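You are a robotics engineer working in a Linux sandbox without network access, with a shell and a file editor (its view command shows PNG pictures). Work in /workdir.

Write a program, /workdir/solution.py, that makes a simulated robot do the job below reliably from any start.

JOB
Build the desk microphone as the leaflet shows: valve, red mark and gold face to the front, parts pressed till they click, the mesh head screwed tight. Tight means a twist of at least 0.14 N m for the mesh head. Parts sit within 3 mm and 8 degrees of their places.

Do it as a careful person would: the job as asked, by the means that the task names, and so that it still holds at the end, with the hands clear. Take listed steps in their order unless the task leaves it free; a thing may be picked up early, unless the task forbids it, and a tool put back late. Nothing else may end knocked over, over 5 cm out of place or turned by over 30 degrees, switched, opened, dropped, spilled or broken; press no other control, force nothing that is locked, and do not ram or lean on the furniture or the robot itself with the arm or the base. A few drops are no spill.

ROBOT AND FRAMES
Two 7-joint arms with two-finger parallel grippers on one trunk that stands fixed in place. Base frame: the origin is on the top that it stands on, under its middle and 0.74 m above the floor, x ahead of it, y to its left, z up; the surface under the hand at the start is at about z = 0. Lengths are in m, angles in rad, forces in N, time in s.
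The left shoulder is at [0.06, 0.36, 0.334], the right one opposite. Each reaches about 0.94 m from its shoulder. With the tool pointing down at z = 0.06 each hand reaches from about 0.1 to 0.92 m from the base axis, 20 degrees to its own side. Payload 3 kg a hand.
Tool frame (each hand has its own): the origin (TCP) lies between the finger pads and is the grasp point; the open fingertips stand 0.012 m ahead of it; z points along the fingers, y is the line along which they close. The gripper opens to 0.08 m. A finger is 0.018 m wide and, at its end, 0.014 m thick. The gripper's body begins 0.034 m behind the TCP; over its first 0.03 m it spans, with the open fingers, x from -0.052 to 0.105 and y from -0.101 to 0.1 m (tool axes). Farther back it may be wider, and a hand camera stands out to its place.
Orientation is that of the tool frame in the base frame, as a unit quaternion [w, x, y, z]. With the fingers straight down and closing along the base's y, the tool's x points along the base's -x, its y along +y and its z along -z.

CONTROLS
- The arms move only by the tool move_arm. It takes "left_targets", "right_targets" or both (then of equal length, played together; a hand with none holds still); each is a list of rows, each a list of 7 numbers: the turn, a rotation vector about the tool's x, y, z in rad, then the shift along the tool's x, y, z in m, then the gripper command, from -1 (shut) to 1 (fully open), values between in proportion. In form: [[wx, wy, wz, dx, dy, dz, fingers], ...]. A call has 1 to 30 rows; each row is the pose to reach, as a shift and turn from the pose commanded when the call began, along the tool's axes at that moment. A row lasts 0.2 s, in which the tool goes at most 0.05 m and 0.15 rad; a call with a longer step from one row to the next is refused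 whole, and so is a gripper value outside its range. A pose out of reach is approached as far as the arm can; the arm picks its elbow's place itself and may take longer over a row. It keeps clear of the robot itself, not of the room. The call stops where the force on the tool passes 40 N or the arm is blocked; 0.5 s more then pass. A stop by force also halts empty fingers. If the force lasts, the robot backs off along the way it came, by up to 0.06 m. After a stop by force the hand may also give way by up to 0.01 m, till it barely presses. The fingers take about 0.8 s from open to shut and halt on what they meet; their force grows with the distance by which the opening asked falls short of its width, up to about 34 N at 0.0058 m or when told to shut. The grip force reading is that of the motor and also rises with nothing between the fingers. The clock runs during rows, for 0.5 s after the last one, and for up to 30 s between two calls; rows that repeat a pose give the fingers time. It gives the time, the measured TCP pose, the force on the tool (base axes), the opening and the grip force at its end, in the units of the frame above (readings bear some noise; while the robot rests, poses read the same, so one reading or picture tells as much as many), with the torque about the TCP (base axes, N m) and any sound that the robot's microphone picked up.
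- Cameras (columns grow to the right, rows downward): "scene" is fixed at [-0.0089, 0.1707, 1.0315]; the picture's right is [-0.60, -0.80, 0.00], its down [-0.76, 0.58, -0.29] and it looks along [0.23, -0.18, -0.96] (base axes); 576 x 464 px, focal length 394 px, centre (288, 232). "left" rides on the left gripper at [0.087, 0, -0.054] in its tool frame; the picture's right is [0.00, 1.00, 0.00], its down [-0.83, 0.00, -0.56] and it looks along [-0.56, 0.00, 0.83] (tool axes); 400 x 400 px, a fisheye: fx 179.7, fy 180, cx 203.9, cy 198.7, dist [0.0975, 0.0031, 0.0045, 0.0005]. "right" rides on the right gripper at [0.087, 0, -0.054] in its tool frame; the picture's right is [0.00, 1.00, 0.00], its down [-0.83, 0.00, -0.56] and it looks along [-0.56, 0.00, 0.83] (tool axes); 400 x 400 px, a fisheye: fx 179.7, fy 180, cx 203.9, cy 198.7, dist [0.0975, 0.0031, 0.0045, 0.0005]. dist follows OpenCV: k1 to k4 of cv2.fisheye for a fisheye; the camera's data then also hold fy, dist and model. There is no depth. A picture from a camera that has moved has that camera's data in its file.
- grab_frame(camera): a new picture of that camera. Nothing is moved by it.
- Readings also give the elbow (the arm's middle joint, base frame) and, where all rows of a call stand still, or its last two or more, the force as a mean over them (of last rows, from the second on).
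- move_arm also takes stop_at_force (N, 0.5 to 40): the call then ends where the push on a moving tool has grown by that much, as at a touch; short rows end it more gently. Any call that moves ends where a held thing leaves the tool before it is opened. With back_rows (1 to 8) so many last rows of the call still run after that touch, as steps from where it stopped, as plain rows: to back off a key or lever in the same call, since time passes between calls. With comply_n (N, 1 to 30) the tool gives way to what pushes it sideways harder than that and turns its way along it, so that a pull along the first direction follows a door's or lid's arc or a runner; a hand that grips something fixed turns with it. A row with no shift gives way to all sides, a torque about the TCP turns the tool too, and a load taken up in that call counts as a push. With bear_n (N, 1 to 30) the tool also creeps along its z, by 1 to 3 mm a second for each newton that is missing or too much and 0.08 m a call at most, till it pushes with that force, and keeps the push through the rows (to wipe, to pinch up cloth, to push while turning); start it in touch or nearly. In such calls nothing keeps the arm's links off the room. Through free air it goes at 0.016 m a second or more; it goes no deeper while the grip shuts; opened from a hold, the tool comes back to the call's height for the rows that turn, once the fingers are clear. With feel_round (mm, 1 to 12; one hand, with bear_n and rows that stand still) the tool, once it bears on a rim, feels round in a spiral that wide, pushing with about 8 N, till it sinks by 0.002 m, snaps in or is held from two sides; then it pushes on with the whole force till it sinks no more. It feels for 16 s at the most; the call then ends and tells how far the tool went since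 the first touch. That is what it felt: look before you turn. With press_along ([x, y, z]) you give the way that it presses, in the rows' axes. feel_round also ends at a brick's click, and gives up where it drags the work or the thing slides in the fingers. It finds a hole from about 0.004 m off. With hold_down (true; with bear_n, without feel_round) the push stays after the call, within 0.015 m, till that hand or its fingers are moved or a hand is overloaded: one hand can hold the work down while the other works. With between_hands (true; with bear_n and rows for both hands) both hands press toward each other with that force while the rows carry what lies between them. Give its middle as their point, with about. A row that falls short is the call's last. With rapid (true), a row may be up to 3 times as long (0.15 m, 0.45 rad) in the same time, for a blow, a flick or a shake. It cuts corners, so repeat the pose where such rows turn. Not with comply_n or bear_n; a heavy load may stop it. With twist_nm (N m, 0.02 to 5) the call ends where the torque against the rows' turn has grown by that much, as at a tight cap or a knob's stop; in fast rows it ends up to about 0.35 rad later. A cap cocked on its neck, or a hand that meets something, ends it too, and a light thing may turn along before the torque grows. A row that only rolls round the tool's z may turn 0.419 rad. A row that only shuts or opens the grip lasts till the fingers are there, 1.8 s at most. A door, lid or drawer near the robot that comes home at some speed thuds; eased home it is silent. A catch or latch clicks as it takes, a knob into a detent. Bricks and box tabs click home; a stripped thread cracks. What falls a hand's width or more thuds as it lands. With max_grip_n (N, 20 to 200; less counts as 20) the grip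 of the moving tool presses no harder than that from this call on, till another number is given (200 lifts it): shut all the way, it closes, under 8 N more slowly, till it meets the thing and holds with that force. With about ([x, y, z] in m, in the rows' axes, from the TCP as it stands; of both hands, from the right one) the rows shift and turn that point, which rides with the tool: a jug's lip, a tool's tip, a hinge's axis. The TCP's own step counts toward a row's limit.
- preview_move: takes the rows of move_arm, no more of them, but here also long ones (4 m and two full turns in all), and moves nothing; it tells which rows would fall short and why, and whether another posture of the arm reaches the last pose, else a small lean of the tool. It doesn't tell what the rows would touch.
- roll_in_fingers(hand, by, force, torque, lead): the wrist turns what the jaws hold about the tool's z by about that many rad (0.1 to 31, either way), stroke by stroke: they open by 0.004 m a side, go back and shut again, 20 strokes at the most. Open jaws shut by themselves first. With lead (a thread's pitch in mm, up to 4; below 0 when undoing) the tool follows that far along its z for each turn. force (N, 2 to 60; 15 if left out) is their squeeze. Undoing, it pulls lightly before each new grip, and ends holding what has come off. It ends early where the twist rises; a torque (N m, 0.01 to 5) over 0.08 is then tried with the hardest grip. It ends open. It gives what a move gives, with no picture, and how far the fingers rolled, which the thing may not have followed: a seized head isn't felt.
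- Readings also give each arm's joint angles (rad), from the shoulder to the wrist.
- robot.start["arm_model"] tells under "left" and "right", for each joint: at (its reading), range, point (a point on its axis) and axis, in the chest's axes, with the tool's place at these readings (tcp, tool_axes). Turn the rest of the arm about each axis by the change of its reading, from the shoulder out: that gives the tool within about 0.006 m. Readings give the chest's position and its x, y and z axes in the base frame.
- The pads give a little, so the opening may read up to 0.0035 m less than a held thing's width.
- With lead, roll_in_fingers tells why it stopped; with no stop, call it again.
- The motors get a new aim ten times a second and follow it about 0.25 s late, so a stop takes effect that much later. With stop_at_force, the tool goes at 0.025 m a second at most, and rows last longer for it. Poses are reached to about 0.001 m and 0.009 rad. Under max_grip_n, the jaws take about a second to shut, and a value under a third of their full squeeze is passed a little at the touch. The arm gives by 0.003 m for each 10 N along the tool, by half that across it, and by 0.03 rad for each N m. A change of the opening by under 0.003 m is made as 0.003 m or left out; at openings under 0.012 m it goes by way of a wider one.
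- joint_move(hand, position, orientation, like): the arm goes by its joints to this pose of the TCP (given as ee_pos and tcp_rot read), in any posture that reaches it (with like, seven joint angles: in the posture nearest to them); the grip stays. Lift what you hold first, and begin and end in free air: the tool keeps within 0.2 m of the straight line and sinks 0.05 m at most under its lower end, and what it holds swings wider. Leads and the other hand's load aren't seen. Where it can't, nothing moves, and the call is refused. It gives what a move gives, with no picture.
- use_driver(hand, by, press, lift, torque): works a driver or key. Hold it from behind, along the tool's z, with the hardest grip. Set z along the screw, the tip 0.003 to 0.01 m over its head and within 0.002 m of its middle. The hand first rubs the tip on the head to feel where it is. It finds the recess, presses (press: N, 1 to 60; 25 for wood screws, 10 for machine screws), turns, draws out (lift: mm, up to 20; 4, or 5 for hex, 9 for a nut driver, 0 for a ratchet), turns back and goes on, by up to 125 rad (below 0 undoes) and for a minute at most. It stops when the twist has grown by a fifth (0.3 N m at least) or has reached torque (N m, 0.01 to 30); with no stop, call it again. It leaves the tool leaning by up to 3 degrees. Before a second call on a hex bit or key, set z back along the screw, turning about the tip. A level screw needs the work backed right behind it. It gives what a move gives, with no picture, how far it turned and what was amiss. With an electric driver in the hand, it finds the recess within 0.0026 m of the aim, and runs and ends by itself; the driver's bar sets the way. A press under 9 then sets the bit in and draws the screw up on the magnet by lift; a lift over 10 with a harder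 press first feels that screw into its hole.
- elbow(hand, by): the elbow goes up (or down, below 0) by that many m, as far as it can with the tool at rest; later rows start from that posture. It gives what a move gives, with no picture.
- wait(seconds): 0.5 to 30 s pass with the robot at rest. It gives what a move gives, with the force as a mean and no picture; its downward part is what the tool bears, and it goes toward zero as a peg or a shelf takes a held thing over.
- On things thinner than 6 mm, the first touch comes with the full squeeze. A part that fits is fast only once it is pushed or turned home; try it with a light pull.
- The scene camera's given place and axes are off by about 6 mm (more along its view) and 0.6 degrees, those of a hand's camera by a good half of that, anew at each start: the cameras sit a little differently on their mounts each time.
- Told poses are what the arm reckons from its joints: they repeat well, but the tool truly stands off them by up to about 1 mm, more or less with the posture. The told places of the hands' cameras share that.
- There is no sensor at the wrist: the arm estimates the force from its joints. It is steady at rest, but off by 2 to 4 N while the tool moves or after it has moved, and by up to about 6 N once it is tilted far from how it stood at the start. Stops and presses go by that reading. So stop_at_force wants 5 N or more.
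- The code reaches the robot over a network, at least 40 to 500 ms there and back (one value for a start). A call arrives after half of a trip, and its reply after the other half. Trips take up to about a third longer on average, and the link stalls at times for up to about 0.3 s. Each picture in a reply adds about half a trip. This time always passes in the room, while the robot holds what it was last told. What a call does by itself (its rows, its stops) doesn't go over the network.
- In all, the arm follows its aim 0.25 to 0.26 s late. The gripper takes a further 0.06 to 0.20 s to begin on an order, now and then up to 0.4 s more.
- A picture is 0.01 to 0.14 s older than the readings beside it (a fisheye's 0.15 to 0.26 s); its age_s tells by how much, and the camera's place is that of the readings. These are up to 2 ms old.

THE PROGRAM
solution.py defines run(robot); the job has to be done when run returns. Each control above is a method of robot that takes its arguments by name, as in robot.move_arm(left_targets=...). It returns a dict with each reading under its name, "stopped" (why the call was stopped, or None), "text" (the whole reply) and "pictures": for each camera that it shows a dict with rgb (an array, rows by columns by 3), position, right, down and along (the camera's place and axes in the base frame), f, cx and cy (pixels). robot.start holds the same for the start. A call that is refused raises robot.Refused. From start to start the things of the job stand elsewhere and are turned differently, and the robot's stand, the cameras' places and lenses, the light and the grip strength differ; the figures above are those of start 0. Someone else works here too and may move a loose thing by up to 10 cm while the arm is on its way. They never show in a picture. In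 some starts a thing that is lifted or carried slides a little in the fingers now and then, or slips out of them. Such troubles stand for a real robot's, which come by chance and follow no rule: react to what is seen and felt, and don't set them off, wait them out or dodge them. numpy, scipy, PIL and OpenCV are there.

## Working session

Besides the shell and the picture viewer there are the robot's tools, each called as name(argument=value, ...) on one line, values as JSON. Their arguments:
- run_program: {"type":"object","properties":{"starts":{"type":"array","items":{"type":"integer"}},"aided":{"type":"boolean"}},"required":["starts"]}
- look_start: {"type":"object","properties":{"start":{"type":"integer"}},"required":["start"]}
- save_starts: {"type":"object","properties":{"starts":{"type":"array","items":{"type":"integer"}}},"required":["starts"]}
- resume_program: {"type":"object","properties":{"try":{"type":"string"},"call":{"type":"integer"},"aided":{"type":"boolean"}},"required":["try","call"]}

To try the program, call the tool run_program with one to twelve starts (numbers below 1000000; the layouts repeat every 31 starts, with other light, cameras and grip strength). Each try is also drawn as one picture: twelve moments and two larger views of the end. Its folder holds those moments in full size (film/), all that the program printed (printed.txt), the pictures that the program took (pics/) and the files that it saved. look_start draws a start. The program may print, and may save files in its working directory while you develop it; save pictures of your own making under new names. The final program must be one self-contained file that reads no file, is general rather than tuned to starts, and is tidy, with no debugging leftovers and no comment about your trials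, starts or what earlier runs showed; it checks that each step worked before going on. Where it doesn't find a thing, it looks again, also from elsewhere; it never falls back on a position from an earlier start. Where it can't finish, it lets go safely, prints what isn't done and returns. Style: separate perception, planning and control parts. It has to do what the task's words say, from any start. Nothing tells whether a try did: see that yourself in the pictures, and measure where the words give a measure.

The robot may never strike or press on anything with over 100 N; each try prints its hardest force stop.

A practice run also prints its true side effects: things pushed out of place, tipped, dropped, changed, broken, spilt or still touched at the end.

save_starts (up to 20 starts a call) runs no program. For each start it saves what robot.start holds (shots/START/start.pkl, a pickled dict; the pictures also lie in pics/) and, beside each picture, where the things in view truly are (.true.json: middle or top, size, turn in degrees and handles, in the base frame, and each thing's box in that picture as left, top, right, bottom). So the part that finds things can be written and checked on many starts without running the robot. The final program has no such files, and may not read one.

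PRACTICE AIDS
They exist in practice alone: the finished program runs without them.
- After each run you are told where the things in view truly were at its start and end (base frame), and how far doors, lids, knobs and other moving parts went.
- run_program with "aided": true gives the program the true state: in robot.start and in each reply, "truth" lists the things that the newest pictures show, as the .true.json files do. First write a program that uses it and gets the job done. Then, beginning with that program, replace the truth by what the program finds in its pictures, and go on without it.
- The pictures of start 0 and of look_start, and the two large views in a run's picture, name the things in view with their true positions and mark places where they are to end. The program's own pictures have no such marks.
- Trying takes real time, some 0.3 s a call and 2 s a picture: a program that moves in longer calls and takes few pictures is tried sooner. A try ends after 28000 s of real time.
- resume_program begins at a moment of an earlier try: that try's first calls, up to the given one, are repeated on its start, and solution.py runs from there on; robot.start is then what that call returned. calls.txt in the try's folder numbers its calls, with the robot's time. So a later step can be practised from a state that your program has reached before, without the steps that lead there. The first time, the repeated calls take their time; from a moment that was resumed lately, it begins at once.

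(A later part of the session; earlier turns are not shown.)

```bash
cd /workdir && cat src/3_perception.py src/4_planning.py
```

```text
# ======================================================================================
# Perception
# ======================================================================================

GRID_STEP = 3 * MM
BENCH_GRID = np.dstack(np.meshgrid(np.arange(0, 0.72, GRID_STEP), np.arange(-0.62, 0.46, GRID_STEP), [0], indexing="ij"))


class View:
    """A picture and its camera. mount takes the camera's told pose to its true one."""

    def __init__(self, picture, mount=np.eye(4), blockers=()):
        axes = np.column_stack([picture["right"], picture["down"], picture["along"]])
        self.told = pose(picture["position"], Rotation.from_matrix(axes).as_rotvec())
        self.picture, self.pose, self.blockers = picture, self.told @ mount, list(blockers)
        self.focal = np.array([picture["f"], picture.get("fy", picture["f"])])
        self.centre = np.array([picture["cx"], picture["cy"]])
        self.lens = np.array(picture["dist"]) if picture.get("model") == "fisheye" else None
        self.rgb = np.asarray(picture["rgb"], np.float32) / 255
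        self.tones = cv2.GaussianBlur(np.sqrt(self.rgb + 0.01) * 255, (0, 0), 0.7)

    @property
    def eye(self):
        return self.pose[:3, 3]

    def behind(self, bodies):
        """The same view with more bodies in the way."""
        view = copy.copy(self)
        view.blockers = self.blockers + list(bodies)
        return view

    @cached_property
    def colours(self):
        """Light, warmth and greenness of each pixel, less those of the bench."""
        red, green, blue = cv2.split(np.log(cv2.GaussianBlur(self.rgb, (0, 0), 0.8) + 0.03))
        colours = cv2.merge([(red + green + blue) / 3, red - blue, green - (red + blue) / 2])
        pixels = self.project(BENCH_GRID[40:150:4, 80:320:4].reshape(-1, 3))
        bench = sample(colours, pixels[self.covers(pixels)][None])[0]
        return colours - np.median(bench[bench[:, 1] >= np.median(bench[:, 1])], 0)

    @cached_property
    def bench_weights(self):
        """How much the view counts at each point of the bench's grid."""
        coarse = BENCH_GRID[2::4, 2::4] + UP * 0.03
        seen = self.sees(coarse.reshape(-1, 3)).reshape(coarse.shape[:2])
        return cv2.resize(seen / length(coarse - self.eye) ** 2, BENCH_GRID.shape[1::-1])

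    def likeness(self, colour):
        """For each pixel, the chance that it shows this colour rather than the bench or anything else."""
        def density(colour):
            mean, spread = np.array(colour, np.float32).T
            return np.exp(-0.5 * (((self.colours - mean) / spread) ** 2).sum(-1)) / spread.prod()
        own = density(colour)
        return own / (own + density(BENCH_COLOUR) + 10)

    def project(self, points, camera=None):
        camera = self.pose if camera is None else camera
        local = (points - camera[:3, 3]) @ camera[:3, :3]
        if self.lens is None:
            return self.centre + self.focal * local[..., :2] / np.maximum(local[..., 2:], 1e-6)
        radius = length(local[..., :2]) + 1e-12
        angle = np.arctan2(radius, local[..., 2])
        bent = angle * (1 + np.polyval([*self.lens[::-1], 0], angle ** 2))
        return self.centre + self.focal * local[..., :2] * (bent / radius)[..., None]

    def covers(self, pixels):
        size = np.array(self.rgb.shape[1::-1])
        inside = ((pixels > 3) & (pixels < size - 4)).all(-1)
        return inside if self.lens is None else inside & (length(pixels - self.centre) < 205)

    def sees(self, points, own=()):
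        """Which points are in the picture, clear of the blockers and not behind the bodies they lie on."""
        seen = self.covers(self.project(points))
        for body, grow in [(body, 1.5 * MM) for body in self.blockers] + [(body, -0.15 * MM) for body in own]:
            seen &= ~body.hides(points, self.eye, grow)
        return seen

    def outline(self, body, spacing=4):
        """The body's visible edges, a point every few pixels: points and directions in its own frame."""
        eye = carried(inverse(body.pose), self.eye)
        edges = [solid.edges(eye, spacing * length(eye - solid.pose[:3, 3]) / self.focal[0])
                 for solid in body.solids if solid.show]
        points, directions = (np.vstack(column) for column in zip(*edges))
        seen = self.sees(carried(body.pose, points), [body])
        return points[seen], directions[seen]

    def normals(self, points, directions):
        along = unit(self.project(points + 0.1 * MM * directions) - self.project(points))
        return np.stack([-along[..., 1], along[..., 0]], -1)

    def nearest_edges(self, pixels, normals, reach):
        """The strongest edge within reach of each pixel along its normal, and a weight for it."""
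        steps = np.arange(-reach - 1, reach + 1.01, 0.25)
        lines = pixels[:, None] + normals[:, None] * steps[:, None]
        aside = normals[:, None, ::-1] * (1, -1)
        tones = sum(sample(self.tones, lines + k * aside, cv2.INTER_CUBIC) for k in (-1, 0, 1)) / 3
        slope, steps = length(tones[:, 4:] - tones[:, :-4]), steps[3:-3]
        before, here, after = slope[:, :-2], slope[:, 1:-1], slope[:, 2:]
        merit = np.where((here >= before) & (here > after), here * np.exp(-(steps / reach) ** 2), 0)
        best = np.arange(len(pixels)), merit.argmax(1)
        curvature = np.minimum(before[best] - 2 * here[best] + after[best], -1e-6)
        offset = steps[best[1]] + np.clip(0.125 * (before[best] - after[best]) / curvature, -0.25, 0.25)
        return pixels + normals * offset[:, None], np.clip((here[best] - 3) / 9, 0, 1) * (merit[best] > 0)


def sample(image, pixels, method=cv2.INTER_LINEAR):
    """The image's values at a two-dimensional array of pixels."""
    return cv2.remap(image, pixels.astype(np.float32), None, method, borderMode=cv2.BORDER_REPLICATE)


@dataclass
class Fit:
    pose: np.ndarray
    mount: np.ndarray   # further correction of the camera's pose
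    support: float      # share of the visible edge points that the pictures bear out
    count: int          # number of visible edge points


def freedom(x=0.0, y=0.0, z=0.0, roll=0.0, pitch=0.0, yaw=0.0, axes=np.eye(4)):
    """How far a pose may well be off: one row for each way in which it may shift or turn."""
    rows = np.diag([x, y, z, roll, pitch, yaw]) @ np.kron(np.eye(2), axes[:3, :3].T)
    return rows[rows.any(1)]


def fit(views, body, free, mount_free=freedom(), reaches=(4, 3, 2, 1.5, 1.5)):
    """Moves a body, and the camera on its mount, until the body's edges meet those in the views."""
    amounts = np.zeros(len(free) + len(mount_free))

    def arranged(amounts):
        mount = amounts[len(free):] @ mount_free
        return nudged(body.pose, amounts[:len(free)] @ free), pose(mount[:3], mount[3:])

    def misfit(amounts):
        place, mount = arranged(amounts)
        return np.concatenate([((view.project(carried(place, points), view.pose @ mount) - found) * normals).sum(1)
                               for view, points, found, normals, _ in matches])

    for reach in reaches:
        (place, mount), matches = arranged(amounts), []
        for view in views:
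            seen_as = view.pose @ inverse(view.pose @ mount) @ place
            points, directions = view.outline(Body(body.solids, seen_as))
            if len(points):
                outer = carried(seen_as, points)
                normals = view.normals(outer, directions @ seen_as[:3, :3].T)
                found, weights = view.nearest_edges(view.project(outer), normals, reach)
                matches.append((view, points, found, normals, weights))
        if not matches:
            return Fit(body.pose, np.eye(4), 0.0, 0)
        errors, weights = misfit(amounts), np.concatenate([match[4] for match in matches])
        slopes = np.column_stack([(misfit(amounts + step) - errors) / 0.01 for step in 0.01 * np.eye(len(amounts))])
        change = np.zeros_like(amounts)
        for _ in range(8):
            trust = weights / (1 + ((errors + slopes @ change) / (0.3 * reach)) ** 2)
            change = -np.linalg.solve(slopes.T @ (slopes * trust[:, None]) + np.eye(len(amounts)),
                                      slopes.T @ (trust * errors) + amounts)
        amounts = amounts + change
    borne_out = (np.abs(misfit(amounts)) < 0.9) * np.minimum(2 * weights, 1)
    return Fit(*arranged(amounts), float(borne_out.sum() / (len(weights) + 5)), len(weights))


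def colour_map(views, thing):
    """Over the bench's grid, how much the views show of a thing's colour at its levels."""
    total, weights = np.zeros(BENCH_GRID.shape[:2]), np.ones(BENCH_GRID.shape[:2])
    for view in views:
        likeness = view.likeness(thing.colour)
        for level in thing.levels:
            total += view.bench_weights * sample(likeness, view.project(BENCH_GRID + UP * level * MM))
            weights += view.bench_weights
    return total / weights


def plan_filter(thing, yaw):
    """A filter for colour maps: the mean over the thing's plan less that over a band around it."""
    plan = thing.solids[0]
    count = int((length(plan.extent) + length(plan.pose[:2, 3])) / GRID_STEP) + 5
    steps = np.arange(-count, count + 1) * GRID_STEP
    points = np.dstack(np.meshgrid(steps, steps, [plan.pose[2, 3]], indexing="ij"))
    distance = Body([plan], standing(0, 0, yaw)).distance(points)
    inside, band = distance < 1 * MM, (distance > 3 * MM) & (distance < 12 * MM)
    return inside / inside.sum() - band / band.sum()


def colour_peaks(views, thing, others, count):
    """The likeliest places of a standing thing by its colour, clear of the other bodies: (score, pose)."""
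    picture, yaws = colour_map(views, thing), np.radians(thing.yaws)
    scores = np.array([cv2.filter2D(picture, -1, plan_filter(thing, yaw)) for yaw in yaws])
    best = scores.max(0)
    rows, columns = np.nonzero((best == cv2.dilate(best, np.ones((7, 7)))) & (best > 0.05))
    peaks = sorted(((best[i, j], standing(*BENCH_GRID[i, j, :2], yaws[scores[:, i, j].argmax()]))
                    for i, j in zip(rows, columns)), key=lambda peak: -peak[0])
    room = 0.5 * thing.solids[0].extent[:2].min()
    return [(score, place) for score, place in peaks[:40]
            if all(body.distance(place[:3, 3] + UP * 8 * MM) > room for body in others)][:count]


def nearest_views(views, body, count=4):
    middle = np.mean(body.bounds(), 0)
    seeing = [view for view in views if view.sees(middle[None])[0]] or views
    return sorted(seeing, key=lambda view: length(view.eye - middle))[:count]


def best_turn(views, thing, place):
    """The pose turned about its upright axis the way that suits the pictures best."""
    if thing is PLATE:
        turns = [place @ standing(0, 0, yaw) for yaw in np.radians(np.arange(0, 360, 3))]
        marks = np.array([carried(turn, RED_MARK) for turn in turns])
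        redness = sum(view.sees(marks) * (sample(view.colours, view.project(marks)[None])[0] @ (0, 1, -2))
                      for view in views)
        return turns[np.convolve(np.tile(redness, 3), np.ones(7), "same")[120:240].argmax()]
    fits = [fit(views, thing.at(place @ standing(0, 0, yaw)), freedom(2 * MM, 2 * MM, yaw=0.1), reaches=(3, 2))
            for yaw in np.radians(np.arange(0, 360, {FOOT: 180, FRAME: 10}.get(thing, 360)))]
    return max(fits, key=lambda found: found.support).pose


def settled(views, thing, place):
    """The fit of a thing that stands roughly at a place, turned any way."""
    views, free = nearest_views(views, thing.at(place)), freedom(5 * MM, 5 * MM, yaw=0.05 * thing.keyed)
    place = fit(views, Body(thing.solids[:2] if thing is FRAME else thing.solids, place), free, reaches=(8, 6, 4, 3)).pose
    return fit(views, thing.at(best_turn(views, thing, place)), free, reaches=(3, 2, 1.5))


def colour_share(view, thing, place):
    """How much of the thing's plan at that place shows its colour."""
    steps = np.linspace(-0.65, 0.65, 7)
    plan = thing.solids[0]
    points = np.stack(np.meshgrid(steps, steps, [0]), -1).reshape(-1, 3) * plan.extent
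    points = carried(place @ plan.pose, points)
    points[:, 2] = place[2, 3] + thing.levels[-1] * MM
    return float(sample(view.likeness(thing.colour), view.project(points)[None]).mean())


def in_slot(part, rack):
    return rack @ pose(np.array(part.slot) * MM)


def search_rack(views, others):
    """Finds the rack by the green board in it. Returns the best fit of the two with the screen, or None."""
    solids = list(RACK.solids)
    for part in (BOARD, CAPSULE, SCREEN):
        solids += [solid.moved(in_slot(part, np.eye(4))) for solid in part.solids]
    places = [standing(*(place[:2, 3] - np.array(BOARD.slot[:2]) * MM))
              for _, place in colour_peaks(views, BOARD, others, 4)]
    fits = [fit(views, Body(solids, place), freedom(8 * MM, 8 * MM, yaw=0.003), reaches=(8, 6, 4, 3, 2))
            for place in places]
    return max(fits, key=lambda found: found.support, default=None)


def search(views, thing, others):
    """Looks for a thing standing anywhere on the bench. Returns the best fit, or None."""
    peaks = colour_peaks(views, thing, others, 5)
    fits = [(settled(views, thing, place), score) for score, place in peaks if score > 0.45 * peaks[0][0]]
    for found, score in fits: found.colour = score  #DEV
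    return max(fits, key=lambda pair: pair[0].support + 0.5 * pair[1])[0] if fits else None
# ======================================================================================
# Planning
# ======================================================================================

# The right arm as (offset, rise, twist) for each joint; the left arm is its mirror image.
LINKS = ((0, 0.333, 0), (0, 0, -90), (0, 0.316, 90), (0.0825, 0, 90),
         (-0.0825, 0.384, -90), (0, 0, 90), (0.088, 0, 90))
JOINT_SIGNS = np.array([1, 1, 1, -1, 1, -1, 1])
JOINT_ZEROS = np.array([0, 0, 0, 0, 0, math.pi, math.pi / 4])
JOINT_RANGES = np.array([(-2.862, 2.862), (-1.728, 1.728), (-2.862, 2.862), (0.105, 3.037),
                         (-2.862, 2.862), (-0.576, 3.124), (-3.648, 2.077)])
JOINT_RESERVE = 0.1
ARM_BASE = pose((0.06, -0.36, 0.001))
FLANGE_TO_TOOL = pose((0, 0, 0.207), (0, 0, 0.75 * math.pi))
MIRROR = np.diag([1.0, -1.0, 1.0, 1.0])
TOOL = 8  # index of the tool among an arm's frames

# Balls (x, y, z, radius) that fill each link, in its frame.
LINK_BALLS = (
    ((0, 0, 50, 72), (-80, 0, 40, 70), (0, 0, 100, 62)),
    ((0, -70, 0, 60), (0, -30, 0, 60), (0, -20, -60, 60), (0, 0, -120, 58), (0, 0, -170, 56)),
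    ((0, 0, 30, 60), (0, 0, 70, 60), (0, -60, 20, 60), (0, -120, 0, 58), (0, -170, 0, 56)),
    ((0, 0, -60, 55), (0, 0, -100, 57), (40, 20, -30, 55), (82, 60, 0, 52), (82, 20, 0, 55)),
    ((0, 0, 20, 55), (0, 0, 60, 52), (-40, 30, 20, 55), (-82, 95, 0, 57), (-82, 60, 0, 55)),
    ((0, 40, 0, 50), (0, 80, 0, 50), (0, 0, -220, 57), (0, 40, -180, 45), (0, 70, -140, 35),
     (0, 85, -100, 33), (0, 90, -60, 35)),
    ((0, 0, 10, 50), (45, 0, 0, 45), (88, 35, 0, 47), (88, -10, 0, 47)),
< truncated lines 282-320 >
... frames[..., TOOL, :, :] @ MIRROR
    return frames


def postures(hand, tool, step=0.12):
    """Postures that reach a tool pose, on four branches for each angle of the last joint.

    The order is the same for every pose; rows that are out of reach hold NaN.
    """
    tool = MIRROR @ tool @ MIRROR if hand == "left" else tool
    low, high = JOINT_RANGES[:, 0] + JOINT_RESERVE, JOINT_RANGES[:, 1] - JOINT_RESERVE
    q7 = np.arange(low[6] + 0.01, high[6], step) + JOINT_ZEROS[6]
    wrist = tool @ inverse(FLANGE_TO_TOOL) @ inverse(link_pose(6, q7))
    shoulder = ARM_BASE[:3, 3] + UP * LINKS[0][1]
    span = np.einsum("nji,nj->ni", wrist[:, :3, :3], shoulder - wrist[:, :3, 3])
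    bend, upper, fore = LINKS[3][0], LINKS[2][1], LINKS[4][1]
    first, second = math.hypot(upper, bend), math.hypot(fore, bend)
    found = []
    with np.errstate(invalid="ignore"):
        q4 = (-math.atan2(bend, upper) - math.atan2(bend, fore)
              - np.arccos((length(span) ** 2 - first ** 2 - second ** 2) / (2 * first * second)))
        across = bend - bend * np.cos(q4) - upper * np.sin(q4)
        along = bend * np.sin(q4) - upper * np.cos(q4) - fore
        roll = np.arcsin(span[:, 2] / across)
        for q5 in (roll, math.pi - roll):
            q6 = np.arctan2(along, across * np.cos(q5)) - np.arctan2(span[:, 1], span[:, 0])
            lower = link_pose(3, q4) @ link_pose(4, q5) @ link_pose(5, q6)
            turn = wrist[:, :3, :3] @ lower[:, :3, :3].transpose(0, 2, 1)
            for sign in (1, -1):
                q1 = np.arctan2(sign * turn[:, 1, 2], sign * turn[:, 0, 2])
                q3 = np.arctan2(sign * turn[:, 2, 1], -sign * turn[:, 2, 0])
                found.append(np.stack([q1, sign * np.arccos(turn[:, 2, 2]), q3, q4, q5, q6, q7], 1))
    middle = JOINT_RANGES.mean(1)
    joints = middle + wrapped((np.vstack(found) - JOINT_ZEROS) * JOINT_SIGNS - middle)
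    joints[~((joints > low) & (joints < high)).all(1)] = np.nan
    return joints


def tool_balls(gap):
    """Balls (in metres) that fill the gripper, opened by gap."""
    side = gap / 2 / MM
    fingers = [(x, sign * (side + out), z, radius) for sign in (1, -1) for x, out, z, radius in
               ((-2, 7, 5, 7), (2, 7, 5, 7), (0, 8, -7, 9), (0, 14, -20, 11), (0, 14, -31, 12))]
    return np.array(GRIPPER_BALLS + fingers) * MM


def filling_balls(body):
    """Balls that fill a body's solids roughly, in the axes that its pose is given in."""
    balls = []
    for solid in body.solids:
        half = solid.extent
        radius = max(min(half), 3 * MM)
        steps = [np.linspace(-1, 1, math.ceil(max(h - radius, 0) / radius * 1.5) + 1) * max(h - radius, 0)
                 for h in half]
        centres = np.stack(np.meshgrid(*steps), -1).reshape(-1, 3)
        centres = centres[solid.distance(carried(solid.pose, centres)) < -0.8 * min(min(half), radius)]
        balls.append(np.column_stack([carried(body.pose @ solid.pose, centres), np.full(len(centres), radius)]))
    return np.vstack(balls)


ARM_BALLS = np.array([ball for balls in LINK_BALLS for ball in balls]) * MM
BALL_LINKS = np.array([link for link, balls in enumerate(LINK_BALLS) for _ in balls])


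def arm_centres(frames):
    local = np.column_stack([ARM_BALLS[:, :3], np.ones(len(ARM_BALLS))])
    return np.einsum("...kij,kj->...ki", frames[..., BALL_LINKS, :3, :], local)


def gap_between(centres, radii, other_centres, other_radii):
    """The least distance between two sets of balls, for each posture."""
    other_centres = np.broadcast_to(other_centres, centres.shape[:-2] + other_centres.shape[-2:])
    square = ((centres ** 2).sum(-1)[..., None] + (other_centres ** 2).sum(-1)[..., None, :]
              - 2 * centres @ np.swapaxes(other_centres, -1, -2))
    return (np.sqrt(np.maximum(square, 0)) - radii[:, None] - other_radii).min((-1, -2))


class Space:
    """What one arm has to keep clear of. Slack is the distance left beyond the safety margins."""

    def __init__(self, hand, obstacles, other_joints, gap, load=None):
        self.hand, self.obstacles = hand, obstacles
        self.bounds = np.array([body.bounds() for body in obstacles])
        self.tool = tool_balls(gap)
        self.load = np.zeros((0, 4)) if load is None else filling_balls(load)
        frames = arm_frames(other_hand(hand), other_joints)
        other_tool = tool_balls(0.08)[::3]
        self.other_centres = np.vstack([arm_centres(frames), carried(frames[TOOL], other_tool[:, :3])])
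        self.other_radii = np.concatenate([ARM_BALLS[:, 3], other_tool[:, 3] + 0.01])

    def distance(self, centres, radii):
        """The balls' least distance from the obstacles, for each posture; far ones are left out."""
        least = np.full(centres.shape[:-2], FAR)
        low, high = (centres - radii[:, None]).min((0, 1)), (centres + radii[:, None]).max((0, 1))
        near = length(np.maximum(np.maximum(self.bounds[:, 0] - high, low - self.bounds[:, 1]), 0)) < FAR
        for index in np.flatnonzero(near):
            least = np.minimum(least, (self.obstacles[index].distance(centres) - radii).min(-1))
        return least

    def tool_slack(self, tools):
        """Slack of the gripper and its load alone, for tool poses."""
        balls = np.vstack([self.tool, self.load])
        centres = np.einsum("nij,kj->nki", tools[:, :3, :3], balls[:, :3]) + tools[:, None, :3, 3]
        radii, body = balls[:, 3], slice(0, len(GRIPPER_BALLS))
        return np.min([self.distance(centres, radii) - 0.003,
                       (centres[:, body, 2] - radii[body]).min(-1) - 0.004,
                       (MAST.distance(centres) - radii).min(-1) - 0.004,
                       (MAST_BRACKET.distance(centres) - radii).min(-1) + 0.001], 0)

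    def arm_slack(self, joints):
        """Slack of the links against the room, and of the whole arm against the robot."""
        frames = arm_frames(self.hand, joints)
        centres, radii = arm_centres(frames), ARM_BALLS[:, 3]
        tools, balls = frames[:, TOOL], np.vstack([self.tool, self.load])
        gripper = np.einsum("nij,kj->nki", tools[:, :3, :3], balls[:, :3]) + tools[:, None, :3, 3]
        moving, outer, inner, fore = BALL_LINKS >= 3, BALL_LINKS >= 5, BALL_LINKS <= 2, BALL_LINKS == 5
        return np.min([
            self.distance(centres[:, moving], radii[moving]) - 0.015,
            (centres[:, moving, 2] - radii[moving]).min(-1) - 0.02,
            (MAST.distance(centres[:, moving]) - radii[moving]).min(-1) - 0.008,
            (MAST_BRACKET.distance(centres[:, moving]) - radii[moving]).min(-1) - 0.004,
            gap_between(centres[:, moving], radii[moving], self.other_centres, self.other_radii) - 0.012,
            gap_between(gripper, balls[:, 3], self.other_centres, self.other_radii) - 0.012,
            gap_between(centres[:, outer], radii[outer], centres[:, inner], radii[inner]) - 0.012,
            gap_between(gripper, balls[:, 3], centres[:, inner], radii[inner]) - 0.012,
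            gap_between(gripper, balls[:, 3], centres[:, fore], radii[fore]) - 0.002], 0)

    def slack(self, joints):
        joints = np.atleast_2d(joints)
        tools = arm_frames(self.hand, joints)[:, TOOL]
        slack = np.minimum(self.arm_slack(joints), self.tool_slack(tools))
        balls = np.vstack([self.tool, self.load])
        lowest = (tools[:, 2, :3] @ balls[:, :3].T + tools[:, 2, 3:] - balls[:, 3]).min(-1)
        return np.minimum(slack, lowest - 0.01)

    def stroke(self, tools, near=None):
        """The best posture to begin a straight move through tool poses: (cost, slack, posture)."""
        joints = np.stack([postures(self.hand, tool) for tool in tools])
        smooth = np.abs(np.diff(joints, axis=0)).max((0, 2), initial=0) < 0.5
        joints = joints[:, smooth & ~np.isnan(joints).any((0, 2))]
        if not joints.shape[1]:
            return math.inf, -math.inf, None
        slack = self.arm_slack(joints.reshape(-1, 7)).reshape(joints.shape[:2]).min(0)
        reserve = np.minimum(joints - JOINT_RANGES[:, 0], JOINT_RANGES[:, 1] - joints).min((0, 2))
        cost = (slack_cost(slack) + 0.25 * np.abs(joints[0] - EASY_POSTURE) @ POSTURE_WEIGHTS
                + 2 * np.maximum(0.35 - reserve, 0))
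        if near is not None:
            cost += 0.1 * np.abs(joints[0] - near).sum(1)
        best = cost.argmin()
        return cost[best], slack[best], joints[0, best]

    def passable(self, start, goal, least):
        count = max(2, math.ceil(np.abs(goal - start).max() / 0.03))
        line = start + np.linspace(0, 1, count + 1)[:, None] * (goal - start)
        from_ends = np.minimum(np.abs(line - start).max(1), np.abs(line - goal).max(1))
        return bool((self.slack(line) >= least + np.minimum(0.04 * from_ends, 0.008)).all())

    def route(self, start, goal):
        """Postures that lead from start to goal by straight joint moves, or None."""
        least = min(0.0, *self.slack([start, goal])) - 0.001
        if self.passable(start, goal, least):
            return [goal]
        random = np.random.default_rng(0)
        trees = [[(start, None)], [(goal, None)]]
        low, high = JOINT_RANGES[:, 0] + JOINT_RESERVE, JOINT_RANGES[:, 1] - JOINT_RESERVE
        for attempt in range(400):
            grown, facing = trees[attempt % 2], trees[1 - attempt % 2]
            if attempt < 16:
                aim = self.lifted(grown[0][0], 0.04 * (1 + attempt // 2))
            else:
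                aim = grown[random.integers(len(grown))][0] + random.normal(0, random.uniform(0.1, 0.6), 7)
            if aim is None or self.slack(aim := np.clip(aim, low, high))[0] < 0.005:
                continue
            parent = min(grown, key=lambda node: length(node[0] - aim))
            if not self.passable(parent[0], aim, least):
                continue
            grown.append((aim, parent))
            for partner in sorted(facing, key=lambda node: length(node[0] - aim))[:2]:
                if self.passable(aim, partner[0], least):
                    ends = (grown[-1], partner) if attempt % 2 == 0 else (partner, grown[-1])
                    return self.shortened(lineage(ends[0])[::-1] + lineage(ends[1]), least)[1:]
        return None

    def lifted(self, joints, height):
        """The nearest posture that has the tool so much higher."""
        options = postures(self.hand, raised(arm_frames(self.hand, joints)[TOOL], height), 0.04)
        options = options[~np.isnan(options).any(1)]
        return options[length(options - joints).argmin()] if len(options) else None

    def shortened(self, path, least):
        short = [0]
        while short[-1] < len(path) - 1:
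            here = short[-1]
            short.append(next((k for k in range(len(path) - 1, here + 1, -1)
                               if self.passable(path[here], path[k], least)), here + 1))
        return [path[k] for k in short]


def lineage(node):
    return [node[0]] + (lineage(node[1]) if node[1] else [])


def slack_cost(slack):
    shortfall = np.maximum(AMPLE - slack, 0) / AMPLE
    return 2 * shortfall ** 2 + np.where(slack < 0, 10 * shortfall, 0)


def direct_legs(hand, start, goal):
    """Splits a straight joint move into legs on which the tool stays near its own straight line."""
    share = np.linspace(0, 1, 13)[:, None]
    track = arm_frames(hand, start + share * (goal - start))[:, TOOL, :3, 3]
    bow = length(track - track[0] - share * (track[-1] - track[0])).max()
    sag = min(track[0, 2], track[-1, 2]) - track[:, 2].min()
    if bow < 0.12 and sag < 0.03:
        return [goal]
    middle = (start + goal) / 2
    return direct_legs(hand, start, middle) + direct_legs(hand, middle, goal)


def tool_pose(position, yaw, pitch=0.0):
    """Fingers down, the camera trailing the heading yaw; pitch swings the fingers toward that heading."""
    return pose(position, (0, 0, yaw)) @ pose(turn=(0, math.pi - pitch, 0))


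def look_pose(target, distance, heading, tilt, ahead):
    """The tool pose from which the camera sees a target. Angles are in degrees.

    The line of sight has that heading and that tilt from straight down; it lies ahead of the fingers' direction.
    """
    heading, tilt, ahead = np.radians([heading, tilt, ahead])
    tool = tool_pose((0, 0, 0), heading, tilt - ahead)
    sight = tool_pose((0, 0, 0), heading, tilt)[:3, 2]
    return pose(target - distance * sight - carried(tool, CAMERA[:3, 3])) @ tool


PITCHES = tuple(math.radians(angle) for angle in (0, 10, -10, 20, -20, 30, -30, -40))
LOOK_HEIGHT = 0.105  # at this height the fingers pass over every loose part


@dataclass
class Stroke:
    """A straight way down: from a posture at some height to the tool pose low."""
    low: np.ndarray
    height: float
    posture: np.ndarray
    cost: float
    slack: float


def pick_opening(part):
    return min(0.08, (part.width + 16) * MM)


def release_opening(part):
    return min(0.08, (part.width + 10) * MM)


def grip_pose(part, heading, pitch):
    """The tool in the part's frame. A leaning finger is raised so that its tip gets no lower."""
    dip = 12 * math.cos(pitch) + 9 * abs(math.sin(pitch)) - 12
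    return tool_pose(np.array(part.grip) * MM + UP * max(dip, 0) * MM, math.radians(heading), pitch)


def best_stroke(space, low, height, near=None):
    tools = np.array([raised(low, height * share) for share in (1, 0.66, 0.33, 0)])
    tool_slack = space.tool_slack(tools).min()
    if tool_slack < -0.003:
        return Stroke(low, height, None, math.inf, tool_slack)
    cost, arm_slack, posture = space.stroke(tools[[0, 3]] if height < 0.1 else tools, near)
    if arm_slack < -0.003:
        return Stroke(low, height, None, math.inf, arm_slack)
    return Stroke(low, height, posture, cost + float(slack_cost(tool_slack)), min(tool_slack, arm_slack))


@dataclass
class Transfer:
    """How a hand takes a part and sets it down."""
    hand: str
    take: Stroke
    set: Stroke
    cost: float


def plan_transfer(part, source, target, source_space, target_space, bound=math.inf):
    """The best way for one hand to take a part at source and set it at target, if it costs less than bound."""
    best = None
    for pitch in PITCHES:
        grips = [grip_pose(part, heading, pitch) for heading in part.headings]
        rise = max(0.05, LOOK_HEIGHT - (source @ grips[0])[2, 3])
        takes = [best_stroke(source_space, source @ grip, rise) for grip in grips]
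        if min(take.cost for take in takes) + 3 * pitch ** 2 >= bound:
            continue
        sets = [best_stroke(target_space, target @ grip, part.entry * MM + 0.025) for grip in grips]
        for take, set_down in zip(takes, sets) if part.keyed else itertools.product(takes, sets):
            if take.cost + set_down.cost < bound:
                cost = take.cost + set_down.cost + 3 * pitch ** 2 + 0.08 * np.abs(take.posture - set_down.posture).sum()
                if cost < bound:
                    best, bound = Transfer(source_space.hand, take, set_down, cost), cost
    return best
```

```bash
cd /workdir && cat src/5_control.py dev/hooks.py dev/build.py
```

```text
# ======================================================================================
# Control
# ======================================================================================

REFUSED = "the robot refused the move"


class Trouble(Exception):
    """A step went wrong in a way that calls for a fresh look and another try."""


class Rig:
    """The robot and its latest readings."""

    def __init__(self, robot):
        self.robot, self.readings = robot, robot.start
        self.clicks = 0  # latches heard to take, less those heard to come loose
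        self.arms = {hand: Arm(self, hand) for hand in HANDS}

    def call(self, control, **arguments):
        self.readings = getattr(self.robot, control)(**arguments)
        sounds = " ".join(line for line in self.readings["text"].splitlines() if line.startswith("heard"))
        self.clicks += sounds.count("snap") - sounds.count("pop")
        return self.readings

    def picture(self, camera):
        self.call("wait", seconds=0.5)
        return self.robot.grab_frame(camera=camera)["pictures"][camera]


class Arm:
    """One arm. aim is the tool pose last commanded, which the robot holds to within its friction."""

    def __init__(self, rig, hand):
        self.rig, self.hand = rig, hand
        self.aim, self.opening = self.tool, self.gap
        self.mount = np.eye(4)  # takes the camera's told pose to its true one
        self.load = None        # the held body, in the tool's frame

    def reading(self, name):
        return self.rig.readings[f"{self.hand}_{name}"]

    @property
    def tool(self):
        w, x, y, z = self.reading("tcp_rot")
        return pose(self.reading("ee_pos"), Rotation.from_quat([x, y, z, w]).as_rotvec())

    @property
    def joints(self):
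        return np.array(self.reading("joint angles"))

    @property
    def gap(self):
        return self.reading("finger_gap")

    @property
    def force(self):
        return np.array(self.reading("wrist_force"))

    def row(self, tool):
        change = inverse(self.aim) @ tool
        fingers = min(1.0, max(-1.0, self.opening / 0.04 - 1))
        return [*map(float, turn_of(change)), *map(float, change[:3, 3]), fingers]

    def play(self, tools, **options):
        """Runs one call through tool poses. Returns why it stopped, or None."""
        reply = self.rig.call("move_arm", **{f"{self.hand}_targets": [self.row(t) for t in tools]}, **options)
        self.aim = self.tool if reply["stopped"] else tools[-1]
        return reply["stopped"]

    def move(self, goal, speed=0.15, dwell=0, **options):
        """Moves the tool straight to a pose. Returns why it stopped, or None."""
        start = self.aim
        shift, turn = goal[:3, 3] - start[:3, 3], turn_of(goal @ inverse(start))
        count = max(1, math.ceil(length(shift) / (0.2 * speed)), math.ceil(length(turn) / 0.12))
        tools = [nudged(start, np.concatenate([shift, turn]) * k / count) for k in range(1, count + 1)]
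        tools += [goal] * dwell
        for first in range(0, len(tools), 30):
            if stopped := self.play(tools[first:first + 30], **options):
                return stopped
        return None

    def fingers(self, opening, **options):
        self.opening = opening
        return self.play([self.aim], **options)

    def bear(self, force, rows=5, **options):
        """Presses straight down with a force, the aim following the tool. Returns why it stopped, or None."""
        stopped = self.play([self.aim] * rows, bear_n=force, press_along=(-self.aim[2, :3]).tolist(), **options)
        self.aim = self.tool
        return stopped

    def swing(self, joints):
        """Moves by the joints to a posture. Returns why it stopped, or None."""
        tool = arm_frames(self.hand, joints)[TOOL]
        x, y, z, w = Rotation.from_matrix(tool[:3, :3]).as_quat().tolist()
        try:
            reply = self.rig.call("joint_move", hand=self.hand, position=tool[:3, 3].tolist(),
                                  orientation=[w, x, y, z], like=np.asarray(joints).tolist())
        except self.rig.robot.Refused:
            note('refused', hand=self.hand, start=self.joints, goal=joints, other=self.rig.arms[other_hand(self.hand)].joints)  #DEV
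            return REFUSED
        self.aim = self.tool if reply["stopped"] else tool
        return reply["stopped"]

    def follow(self, path):
        """Moves through postures. Returns why it stopped, or None."""
        for goal in path:
            for leg in direct_legs(self.hand, self.joints, goal):
                stopped = self.swing(leg)
                if stopped == REFUSED:
                    steps = np.linspace(self.joints, leg, 5)[1:]
                    stopped = next(filter(None, map(self.swing, steps)), None)
                if stopped:
                    return stopped
        return None

    def look(self, blockers=()):
        """A fresh view from this hand's camera."""
        picture = self.rig.picture(self.hand)
        gripper = Body(gripper_solids(self.gap), self.tool)
        return View(picture, self.mount, [gripper, MAST, MAST_BRACKET, ARM_BASES, *blockers])


# ---- development only: recorder and log
import pickle as _pickle, time as _time, traceback as _tb
_REC = dict(calls=[], notes=[], log=[]); _TRUTH = {}
def ps(T): return '%s %s' % ((T[:3, 3] * 1000).round(1), np.degrees(turn_of(T)).round(1))
def log(*a):
    t = _REC['calls'][-1]['reply'].get('time', 0) if _REC['calls'] and _REC['calls'][-1].get('reply') else 0
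    _REC['log'].append('%3d %4.0f ' % (len(_REC['calls']), t or 0) + ' '.join(ps(x) if np.shape(x) == (4, 4) else '%.2f' % x if isinstance(x, float) else str(x) for x in a))
def note(kind, **k): _REC['notes'].append(dict(kind=kind, call=len(_REC['calls']), **k))
def _pack(reply):
    r = dict(reply); r['pictures'] = {c: {**p, 'rgb': cv2.imencode('.png', np.asarray(p['rgb']))[1]} for c, p in (r.get('pictures') or {}).items()}
    return r
class _Proxy:
    def __init__(s, robot): s._r = robot; s.start = robot.start; s.Refused = robot.Refused; _REC['start'] = _pack(robot.start)
    def __getattr__(s, name):
        def call(**a):
            e = dict(name=name, args=a); _REC['calls'].append(e)
            try: r = getattr(s._r, name)(**a)
            except s.Refused as x:
                e['refused'] = str(x); log('REFUSED', name, x); raise
            e['reply'] = _pack(r)
            extra = [l[:150] for l in r['text'].split('\n') if l.startswith(('heard', 'the ', 'fingers rolled'))]
            if r.get('stopped'): extra.append('stop: ' + r['stopped'][:90])
            if extra: log('   ~', name, *extra)
            return r
        return call
_run = run
def run(robot):
    np.set_printoptions(precision=3, suppress=True, linewidth=170); t = _time.time()
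    try: _run(_Proxy(robot))
    except Exception:
        log(_tb.format_exc()); print(_tb.format_exc()[-600:])
    finally:
        log('real %.0f s, cpu %.0f s' % (_time.time() - t, _time.process_time()))
        _pickle.dump(_REC, open('rec.pkl', 'wb')); open('log.txt', 'w').write('\n'.join(_REC['log']) + '\n')
"build.py [dev|final]: dev/lib.py always; solution.py with or without the development lines"
import glob, sys
text = "\n\n".join(open(f).read().strip("\n") + "\n" for f in sorted(glob.glob('/workdir/src/*.py')))
open('/workdir/dev/lib.py', 'w').write(text + open('/workdir/dev/hooks.py').read())
final = "".join(l for l in text.splitlines(True) if not l.rstrip().endswith("#DEV"))
if sys.argv[1:] == ['final']:
    open('/workdir/solution.py', 'w').write(final)
elif sys.argv[1:] == ['dev']:
    open('/workdir/solution.py', 'w').write(text + open('/workdir/dev/hooks.py').read())
print(final.count("\n"), "lines")
```

```bash
cd /workdir && cat src/6_job.py
```

```text
# ======================================================================================
# The job
# ======================================================================================

LOOSE_PARTS = [SLEEVE, HEAD, PLATE, RING, FRAME, CAN, *KNOBS]
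SURE = 0.6  # a fit with this much support is taken for the thing

# Stand-ins for what has not been found yet.
UNSEEN_PARTS = Body([Block(250, -50, 0, 85, 440, 880)])
UNSEEN_LEAFLET = Body([Block(560, 0, 0, 266, 380, 1200)])
UNSEEN_RACK = Body([Block(315, -400, 0, 180, 60, 220), *(solid.moved(standing(0.315, -0.255)) for solid in ROOM)])

OVERVIEWS = [{"right": (0.24, -0.22), "left": (0.24, 0.18)}, {"right": (0.27, -0.32), "left": (0.27, 0.02)}]
CALIBRATION_LOOKS = ((0.19, 0, 25, 20), (0.19, 70, 25, 25), (0.17, 140, 20, 15), (0.23, 70, 10, 5),
                     (0.17, -30, 35, 30), (0.2, 105, 15, 15), (0.2, 35, 30, 10), (0.22, -60, 20, 20))
SEARCH_SPOTS = [np.array([x, y, 0.02]) for x in (0.16, 0.34) for y in (0.22, -0.04, -0.3)]
PRESS_FORCES = (11, 15, 18, 21, 24, 27)
HEAD_TORQUE = 0.3
HEAD_PITCH = 1.5


class Bench:
    """What is known of the things on the bench."""

    def __init__(self):
        self.places, self.fitted, self.held = {}, [], None

    def seat(self, part):
        return self.places[FOOT] @ pose(np.array(part.seat) * MM)

    def move(self, thing, place):
        """Notes a thing's new place; the foot takes the fitted parts along."""
        if thing is FOOT:
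            for part in self.fitted:
                self.places[part] = place @ inverse(self.places[FOOT]) @ self.places[part]
        self.places[thing] = place

    def missing(self):
        return [part for part in STEPS if part not in self.places and part is not self.held]

    def bodies(self, *without):
        return [thing.at(place) for thing, place in self.places.items() if thing not in without]

    def obstacles_known(self, *without):
        room = Body(ROOM, self.places[RACK]) if RACK in self.places else UNSEEN_RACK
        return self.bodies(*without) + [Body([solid], room.pose) for solid in room.solids]

    def obstacles(self, *without):
        return self.obstacles_known(*without) + [UNSEEN_LEAFLET] * (LEAFLET not in self.places) + [UNSEEN_PARTS] * bool(self.missing())


class Job:
    def __init__(self, robot):
        self.rig, self.bench = Rig(robot), Bench()
        self.arms = self.rig.arms
        self.clicks_due = 0

    # ---- getting about

    def space(self, arm, without=(), gap=None, other_joints=None):
        other_joints = self.arms[other_hand(arm.hand)].joints if other_joints is None else other_joints
        return Space(arm.hand, self.bench.obstacles(*without), other_joints,
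                     arm.opening if gap is None else gap, arm.load)

    def travel(self, arm, posture):
        path = self.space(arm).route(arm.joints, posture)
        if path is None:
            raise Trouble(f"the {arm.hand} arm has no clear way")
        if stopped := arm.follow(path):
            raise Trouble(f"the {arm.hand} arm stopped on its way: {stopped}")

    def rest(self, arm):
        if np.abs(arm.joints - REST_POSTURE).max() > 0.1:
            self.travel(arm, REST_POSTURE)

    def take_turn(self, arm):
        """Clears the bench for one arm."""
        self.rest(self.arms[other_hand(arm.hand)])

    def reach(self, arm, tool):
        """Goes to a tool pose if it is clear. Returns whether it got there."""
        stroke = best_stroke(self.space(arm), tool, 0, arm.joints)
        if stroke.slack < 0:
            return False
        try:
            self.travel(arm, stroke.posture)
        except Trouble as trouble:
            print(trouble)
            return False
        return True

    # ---- finding things

    def survey(self):
        self.find_landmarks()
        views = [view for arm in self.arms.values() for view in self.calibrate(arm)]
        views += [View(view.picture, self.arms[hand].mount, view.blockers) for hand, view in self.overviews]
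        if rack := search_rack(views, [self.fixed_bodies()[0]]):
            self.note_rack(rack.pose)
            log('rack', rack.pose, rack.support)  #DEV
        for view in views:
            view.blockers += self.bench.bodies(RACK, *STEPS)
        for part in LOOSE_PARTS:
            self.locate(part, views)

    def fixed_bodies(self):
        return [MAST, MAST_BRACKET, ARM_BASES]

    def note_rack(self, place):
        self.bench.move(RACK, place)
        for part in STEPS:
            if part.slot:
                self.bench.move(part, in_slot(part, place))

    def find_landmarks(self):
        """Finds the foot, the leaflet and the rack from high above the bench."""
        self.overviews = []
        for spots in OVERVIEWS:
            for hand, spot in spots.items():
                if self.reach(self.arms[hand], tool_pose((*spot, 0.31), 0)):
                    self.overviews.append((hand, self.arms[hand].look()))
            views = [view for _, view in self.overviews]
            foot, rack = search(views, FOOT, self.fixed_bodies()), search_rack(views, self.fixed_bodies())
            leaflets = colour_peaks(views, LEAFLET, self.fixed_bodies(), 1)
            log('landmarks', *[x for f in (foot, rack) if f for x in (f.pose, f.support)], *(leaflets[0] if leaflets else ()))  #DEV
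            if foot and rack and leaflets and min(foot.support, rack.support) > 0.4:
                self.bench.move(FOOT, foot.pose)
                self.bench.move(LEAFLET, leaflets[0][1])
                return self.note_rack(rack.pose)
        raise Trouble("the foot, the rack or the leaflet is not to be seen")

    def calibrate(self, arm):
        """Measures how a hand's camera sits on its mount, from looks at the foot. Returns those views."""
        self.take_turn(arm)
        foot, views = self.bench.places[FOOT], []
        side = -1 if arm.hand == "left" else 1
        for distance, heading, tilt, ahead in CALIBRATION_LOOKS:
            if len(views) < 5 and self.reach(arm, look_pose(carried(foot, UP * 0.028), distance, side * heading, tilt, ahead)):
                views.append(arm.look())
        loose_mount = freedom(4 * MM, 4 * MM, 4 * MM, 0.007, 0.007, 0.007)
        for solids, reaches in ((FOOT.solids[:1], (12, 8, 6, 4, 3)), (FOOT.solids, (3, 2, 1.5, 1.5))):
            found = fit(views, Body(solids, foot), freedom(4 * MM, 4 * MM, yaw=0.03), loose_mount, reaches)
            foot, arm.mount = found.pose, arm.mount @ found.mount
            views = [View(view.picture, arm.mount, view.blockers) for view in views]
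        log('calibrated', arm.hand, arm.mount, 'foot', foot, found.support, len(views))  #DEV
        if len(views) < 4 or found.support < 0.8:
            raise Trouble(f"the {arm.hand} camera's views of the foot do not agree")
        self.bench.move(FOOT, foot)
        return views

    def peek(self, target, earlier=()):
        """A view of a point from near above, away from where the earlier views were taken; None if out of reach."""
        options = []
        for arm in self.arms.values():
            space = self.space(arm, other_joints=REST_POSTURE)
            for heading, (tilt, ahead) in itertools.product(range(0, 360, 45), ((15, 15), (35, 20))):
                tool = look_pose(target, 0.2, heading, tilt, ahead)
                stroke = best_stroke(space, tool, 0, arm.joints)
                eye = carried(tool, CAMERA[:3, 3])
                repeats = sum(length(view.eye - eye) < 0.08 for view in earlier)
                if stroke.slack >= 0 and not any(body.hides(target[None], eye, 0.01)[0] for body in self.fixed_bodies()):
                    options.append((stroke.cost + 2 * repeats, arm, tool))
        for _, arm, tool in sorted(options, key=lambda option: option[0])[:3]:
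            self.take_turn(arm)
            if self.reach(arm, tool):
                return arm.look()
        return None

    def locate(self, thing, views):
        """Finds a standing thing in the views, adding more views until it is sure."""
        spots = list(SEARCH_SPOTS)
        for attempt in range(2 * len(spots)):
            found = search(views, thing, self.fixed_bodies() + self.bench.obstacles_known(thing)) if views else None
            log('locate', thing.name, *((found.pose, found.support, found.colour) if found else ()))  #DEV
            if found and found.support >= SURE:
                return self.bench.move(thing, found.pose)
            target = carried(found.pose, UP * 0.03) if found and attempt % 2 == 0 else spots[attempt // 2]
            if view := self.peek(target, views):
                views.append(view)
        raise Trouble(f"the {thing.name} is not to be seen")

    def check_things(self, view, target):
        """Notes which of the nearby things someone has moved. Raises Trouble if any was."""
        moved = []
        for thing, place in list(self.bench.places.items()):
            standing_free = thing is FOOT or thing in LOOSE_PARTS and thing not in self.bench.fitted
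            if not standing_free or length(place[:3, 3] - view.eye) > 0.3:
                continue
            clear = view.behind(self.bench.bodies(thing))
            found = fit([clear], thing.at(place), freedom(2 * MM, 2 * MM, yaw=0.03 * thing.keyed))
            in_sight = clear.sees(np.mean(thing.at(place).bounds(), 0)[None] * [1, 1, 1])[0] and found.count >= 20
            if thing is target or found.support < 0.5 and in_sight: log('   check', thing.name, found.pose, found.support, found.count)  #DEV
            if found.support >= 0.5 and thing is target:
                self.bench.move(thing, found.pose)
            elif found.support < 0.35 and in_sight or thing is target:
                moved.append(thing)
        for thing in moved:
            self.relocate(thing, view)
        if moved:
            raise Trouble("moved: " + ", ".join(thing.name for thing in moved))

    def relocate(self, thing, view):
        found = search([view], thing, self.fixed_bodies() + self.bench.obstacles_known(thing))
        log('relocate', thing.name, *((found.pose, found.support, found.colour) if found else ()))  #DEV
        if found and found.support >= SURE:
            self.bench.move(thing, found.pose)
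        elif thing is not FOOT:
            del self.bench.places[thing]

    # ---- handling one part

    def plan(self, part):
        best = None
        for arm in self.arms.values():
            spaces = (self.space(arm, (), pick_opening(part), REST_POSTURE),
                      self.space(arm, (part,), release_opening(part), REST_POSTURE))
            bound = best.cost if best else math.inf
            best = plan_transfer(part, self.bench.places[part], self.bench.seat(part), *spaces, bound) or best
        if best is None:
            raise Trouble(f"neither hand can get at the {part.name}")
        log('plan', part.name, best.hand, 'cost', float(best.cost), 'pitch %.0f' % -math.degrees(math.asin(best.take.low[2, 0])), best.take.posture.round(1), best.set.posture.round(1), 'slack %.0f %.0f' % (best.take.slack * 1000, best.set.slack * 1000))  #DEV
        return best

    def see_standing(self, arm, part):
        """Where the part stands, by a fresh look."""
        view = arm.look()
        note('standing', part=part.name, hand=arm.hand, mount=arm.mount, place=self.bench.places[part])  #DEV
        self.check_things(view, part)
        if part.slot:
            place = self.bench.places[part]
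            free = freedom(1.5 * MM, 1.5 * MM, pitch=0.04 if part is BOARD else 0.005, axes=place)
            found = fit([view.behind(self.bench.bodies(part))], part.at(place), free)
            log('   racked', found.pose, found.support, found.count)  #DEV
            if found.support < 0.4:
                raise Trouble(f"the {part.name} is not in the rack")
            return upright(found.pose, 6 * MM)
        return self.bench.places[part]

    def fetch(self, part):
        """Picks a part up. Returns the plan for setting it down."""
        for lost in self.bench.missing():
            self.locate(lost, [])
        plan = self.plan(part)
        arm = self.arms[plan.hand]
        grip = inverse(self.bench.places[part]) @ plan.take.low
        self.take_turn(arm)
        arm.fingers(pick_opening(part))
        self.travel(arm, plan.take.posture)
        low = self.see_standing(arm, part) @ grip
        try:
            if arm.move(raised(low, 0.03), 0.08) or arm.move(low, 0.025, stop_at_force=10):
                raise Trouble(f"the fingers met something at the {part.name}")
            place = self.see_standing(arm, part)
            log('at grip', inverse(place @ grip) @ arm.tool)  #DEV
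            if length((place @ grip - arm.tool)[:2, 3]) > 1 * MM:
                arm.move(pose((place @ grip - arm.tool)[:3, 3]) @ arm.aim, 0.02)
            held = inverse(arm.tool) @ place
            held[1, 3] -= carried(held, np.array(part.grip) * MM)[1]
            arm.fingers(0, max_grip_n=200)
            log('gripped', 'gap %.1f' % (arm.gap * 1000), arm.reading('finger_force'), arm.force, held)  #DEV
            if not self.grips(arm, part):
                raise Trouble(f"the fingers missed the {part.name}")
        except Trouble:
            arm.fingers(pick_opening(part))
            arm.move(raised(arm.aim, plan.take.height), 0.08)
            raise
        arm.load, self.bench.held = part.at(held), part
        del self.bench.places[part]
        arm.move(raised(low, 0.02), 0.04) or arm.move(raised(low, plan.take.height), 0.1)
        return plan

    def grips(self, arm, part):
        return max(0.5, part.width - 6) < arm.gap / MM < part.width + 2

    def see_load(self, arm, part, view):
        """Checks that the part is still held, and where it sits in the fingers."""
        if not self.grips(arm, part):
            raise Trouble(f"the {part.name} slipped out")
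        free = freedom(1.5 * MM, 0.5 * MM, 1 * MM, 0.003, 0.015, 0.003, axes=arm.tool)
        found = fit([view], part.at(arm.tool @ arm.load.pose), free)
        held = inverse(arm.tool) @ found.pose
        log('   load', inverse(arm.load.pose) @ held, found.support, found.count)  #DEV
        note('load', part=part.name, hand=arm.hand, mount=arm.mount, held=arm.load.pose, fit=held)  #DEV

    def align(self, arm, part, planned):
        """The tool pose at which the held part is home, by a fresh look at the part and the foot."""
        view = arm.look()
        self.see_load(arm, part, view)
        self.check_things(view.behind([part.at(arm.tool @ arm.load.pose)]), FOOT)
        seat = self.bench.seat(part)
        if not part.keyed:
            seat = standing(*seat[:2, 3], yaw_of(planned @ arm.load.pose), seat[2, 3])
        return seat @ inverse(arm.load.pose)

    def insert(self, arm, part, home):
        """Lowers the held part into its place and presses it home."""
        def height():
            return arm.tool[2, 3] - home[2, 3]

        if part.entry > 20:
            arm.move(raised(home, 0.008), 0.015, stop_at_force=6)
        for _ in range(3):
            if not arm.rig.readings["stopped"] or _:
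                arm.move(raised(arm.aim, home[2, 3] - arm.aim[2, 3] - 0.005), 0.008, stop_at_force=6)
            log('touch %.1f' % (height() * 1000), arm.force, (arm.tool - home)[:2, 3] * 1000)  #DEV
            if height() < 3.5 * MM:
                break
            arm.bear(9, 1, feel_round=3)
            log('felt %.1f' % (height() * 1000), arm.force, (arm.tool - home)[:2, 3] * 1000)  #DEV
        if height() > 3.5 * MM:
            raise Trouble(f"the {part.name} does not go in")
        due = self.clicks_due + part.clicks
        for force in PRESS_FORCES:
            if self.rig.clicks >= due and (part.clicks or part is HEAD or force > 15):
                break
            arm.bear(force, comply_n=3)
            log('bear %d %.1f' % (force, height() * 1000), arm.force, (arm.tool - home)[:2, 3] * 1000)  #DEV
        if self.rig.clicks < due:
            raise Trouble(f"the {part.name} does not click")
        self.clicks_due = due

    def set_in(self, part, plan):
        arm = self.arms[plan.hand]
        self.travel(arm, plan.set.posture)
        home = self.align(arm, part, plan.set.low)
        arm.move(raised(home, part.entry * MM + 0.004), 0.05)
        home = self.align(arm, part, home)
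        arm.move(raised(home, part.entry * MM + 0.003), 0.02)
        log('before', inverse(raised(home, part.entry * MM + 0.003)) @ arm.tool)  #DEV
        self.insert(arm, part, home)
        arm.fingers(release_opening(part))
        self.bench.places[part] = home @ arm.load.pose
        self.bench.fitted.append(part)
        arm.load = self.bench.held = None
        arm.move(raised(arm.aim, plan.set.height + 0.01), 0.08)
        view = arm.look()  #DEV
        found = fit([view.behind(self.bench.bodies(part))], part.at(self.bench.places[part]), freedom(.001, .001, .002, yaw=0.03 * part.keyed))  #DEV
        log('after', inverse(self.bench.seat(part)) @ found.pose, found.support, found.count)  #DEV
        note('after', part=part.name, hand=arm.hand, mount=arm.mount, place=self.bench.places[part])  #DEV

    def install(self, part):
        for _ in range(5):
            try:
                plan = self.fetch(part)
                break
            except Trouble as trouble:
                print(trouble)
                log('TROUBLE', trouble)  #DEV
        else:
            raise Trouble(f"the {part.name} could not be picked up")
        self.set_in(part, plan)

    def tighten(self):
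        """Screws the head down until it resists."""
        top = self.bench.places[HEAD][:3, 3] + UP * 0.047
        options = [(best_stroke(self.space(arm, (), release_opening(HEAD), REST_POSTURE), tool_pose(top, yaw), 0.04), arm)
                   for arm in self.arms.values() for yaw in np.radians(ANY_SIDE)]
        stroke, arm = min(options, key=lambda option: option[0].cost)
        log('tighten', arm.hand, stroke.posture.round(1), float(stroke.slack * 1000))  #DEV
        self.take_turn(arm)
        arm.fingers(0.07)
        self.travel(arm, stroke.posture)
        self.check_things(arm.look(), FOOT)
        low = stroke.low.copy()
        low[:2, 3] = self.bench.seat(HEAD)[:2, 3]
        arm.move(low, 0.025, stop_at_force=10)
        turned = 0
        for _ in range(8):
            reply = self.rig.call("roll_in_fingers", hand=arm.hand, by=8, force=15, torque=HEAD_TORQUE, lead=HEAD_PITCH)
            turned += reply["fingers rolled"]
            log('rolled', float(turned), arm.tool, arm.joints.round(1))  #DEV
            if reply["stopped"] and reply["fingers rolled"] < 0.3:
                break
        arm.aim = arm.tool
        arm.fingers(0.07)
        arm.move(raised(arm.aim, 0.05), 0.08)

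    def build(self):
        self.survey()
        for part in STEPS:
            log('-----', part.name)  #DEV
            self.install(part)
            if part is HEAD:
                self.tighten()
        for arm in self.arms.values():
            self.rest(arm)


def run(robot):
    job = Job(robot)
    try:
        job.build()
        print("The microphone is built.")
    except Trouble as trouble:
        log('GAVE UP', trouble)  #DEV
        print(f"Gave up: {trouble}")
```

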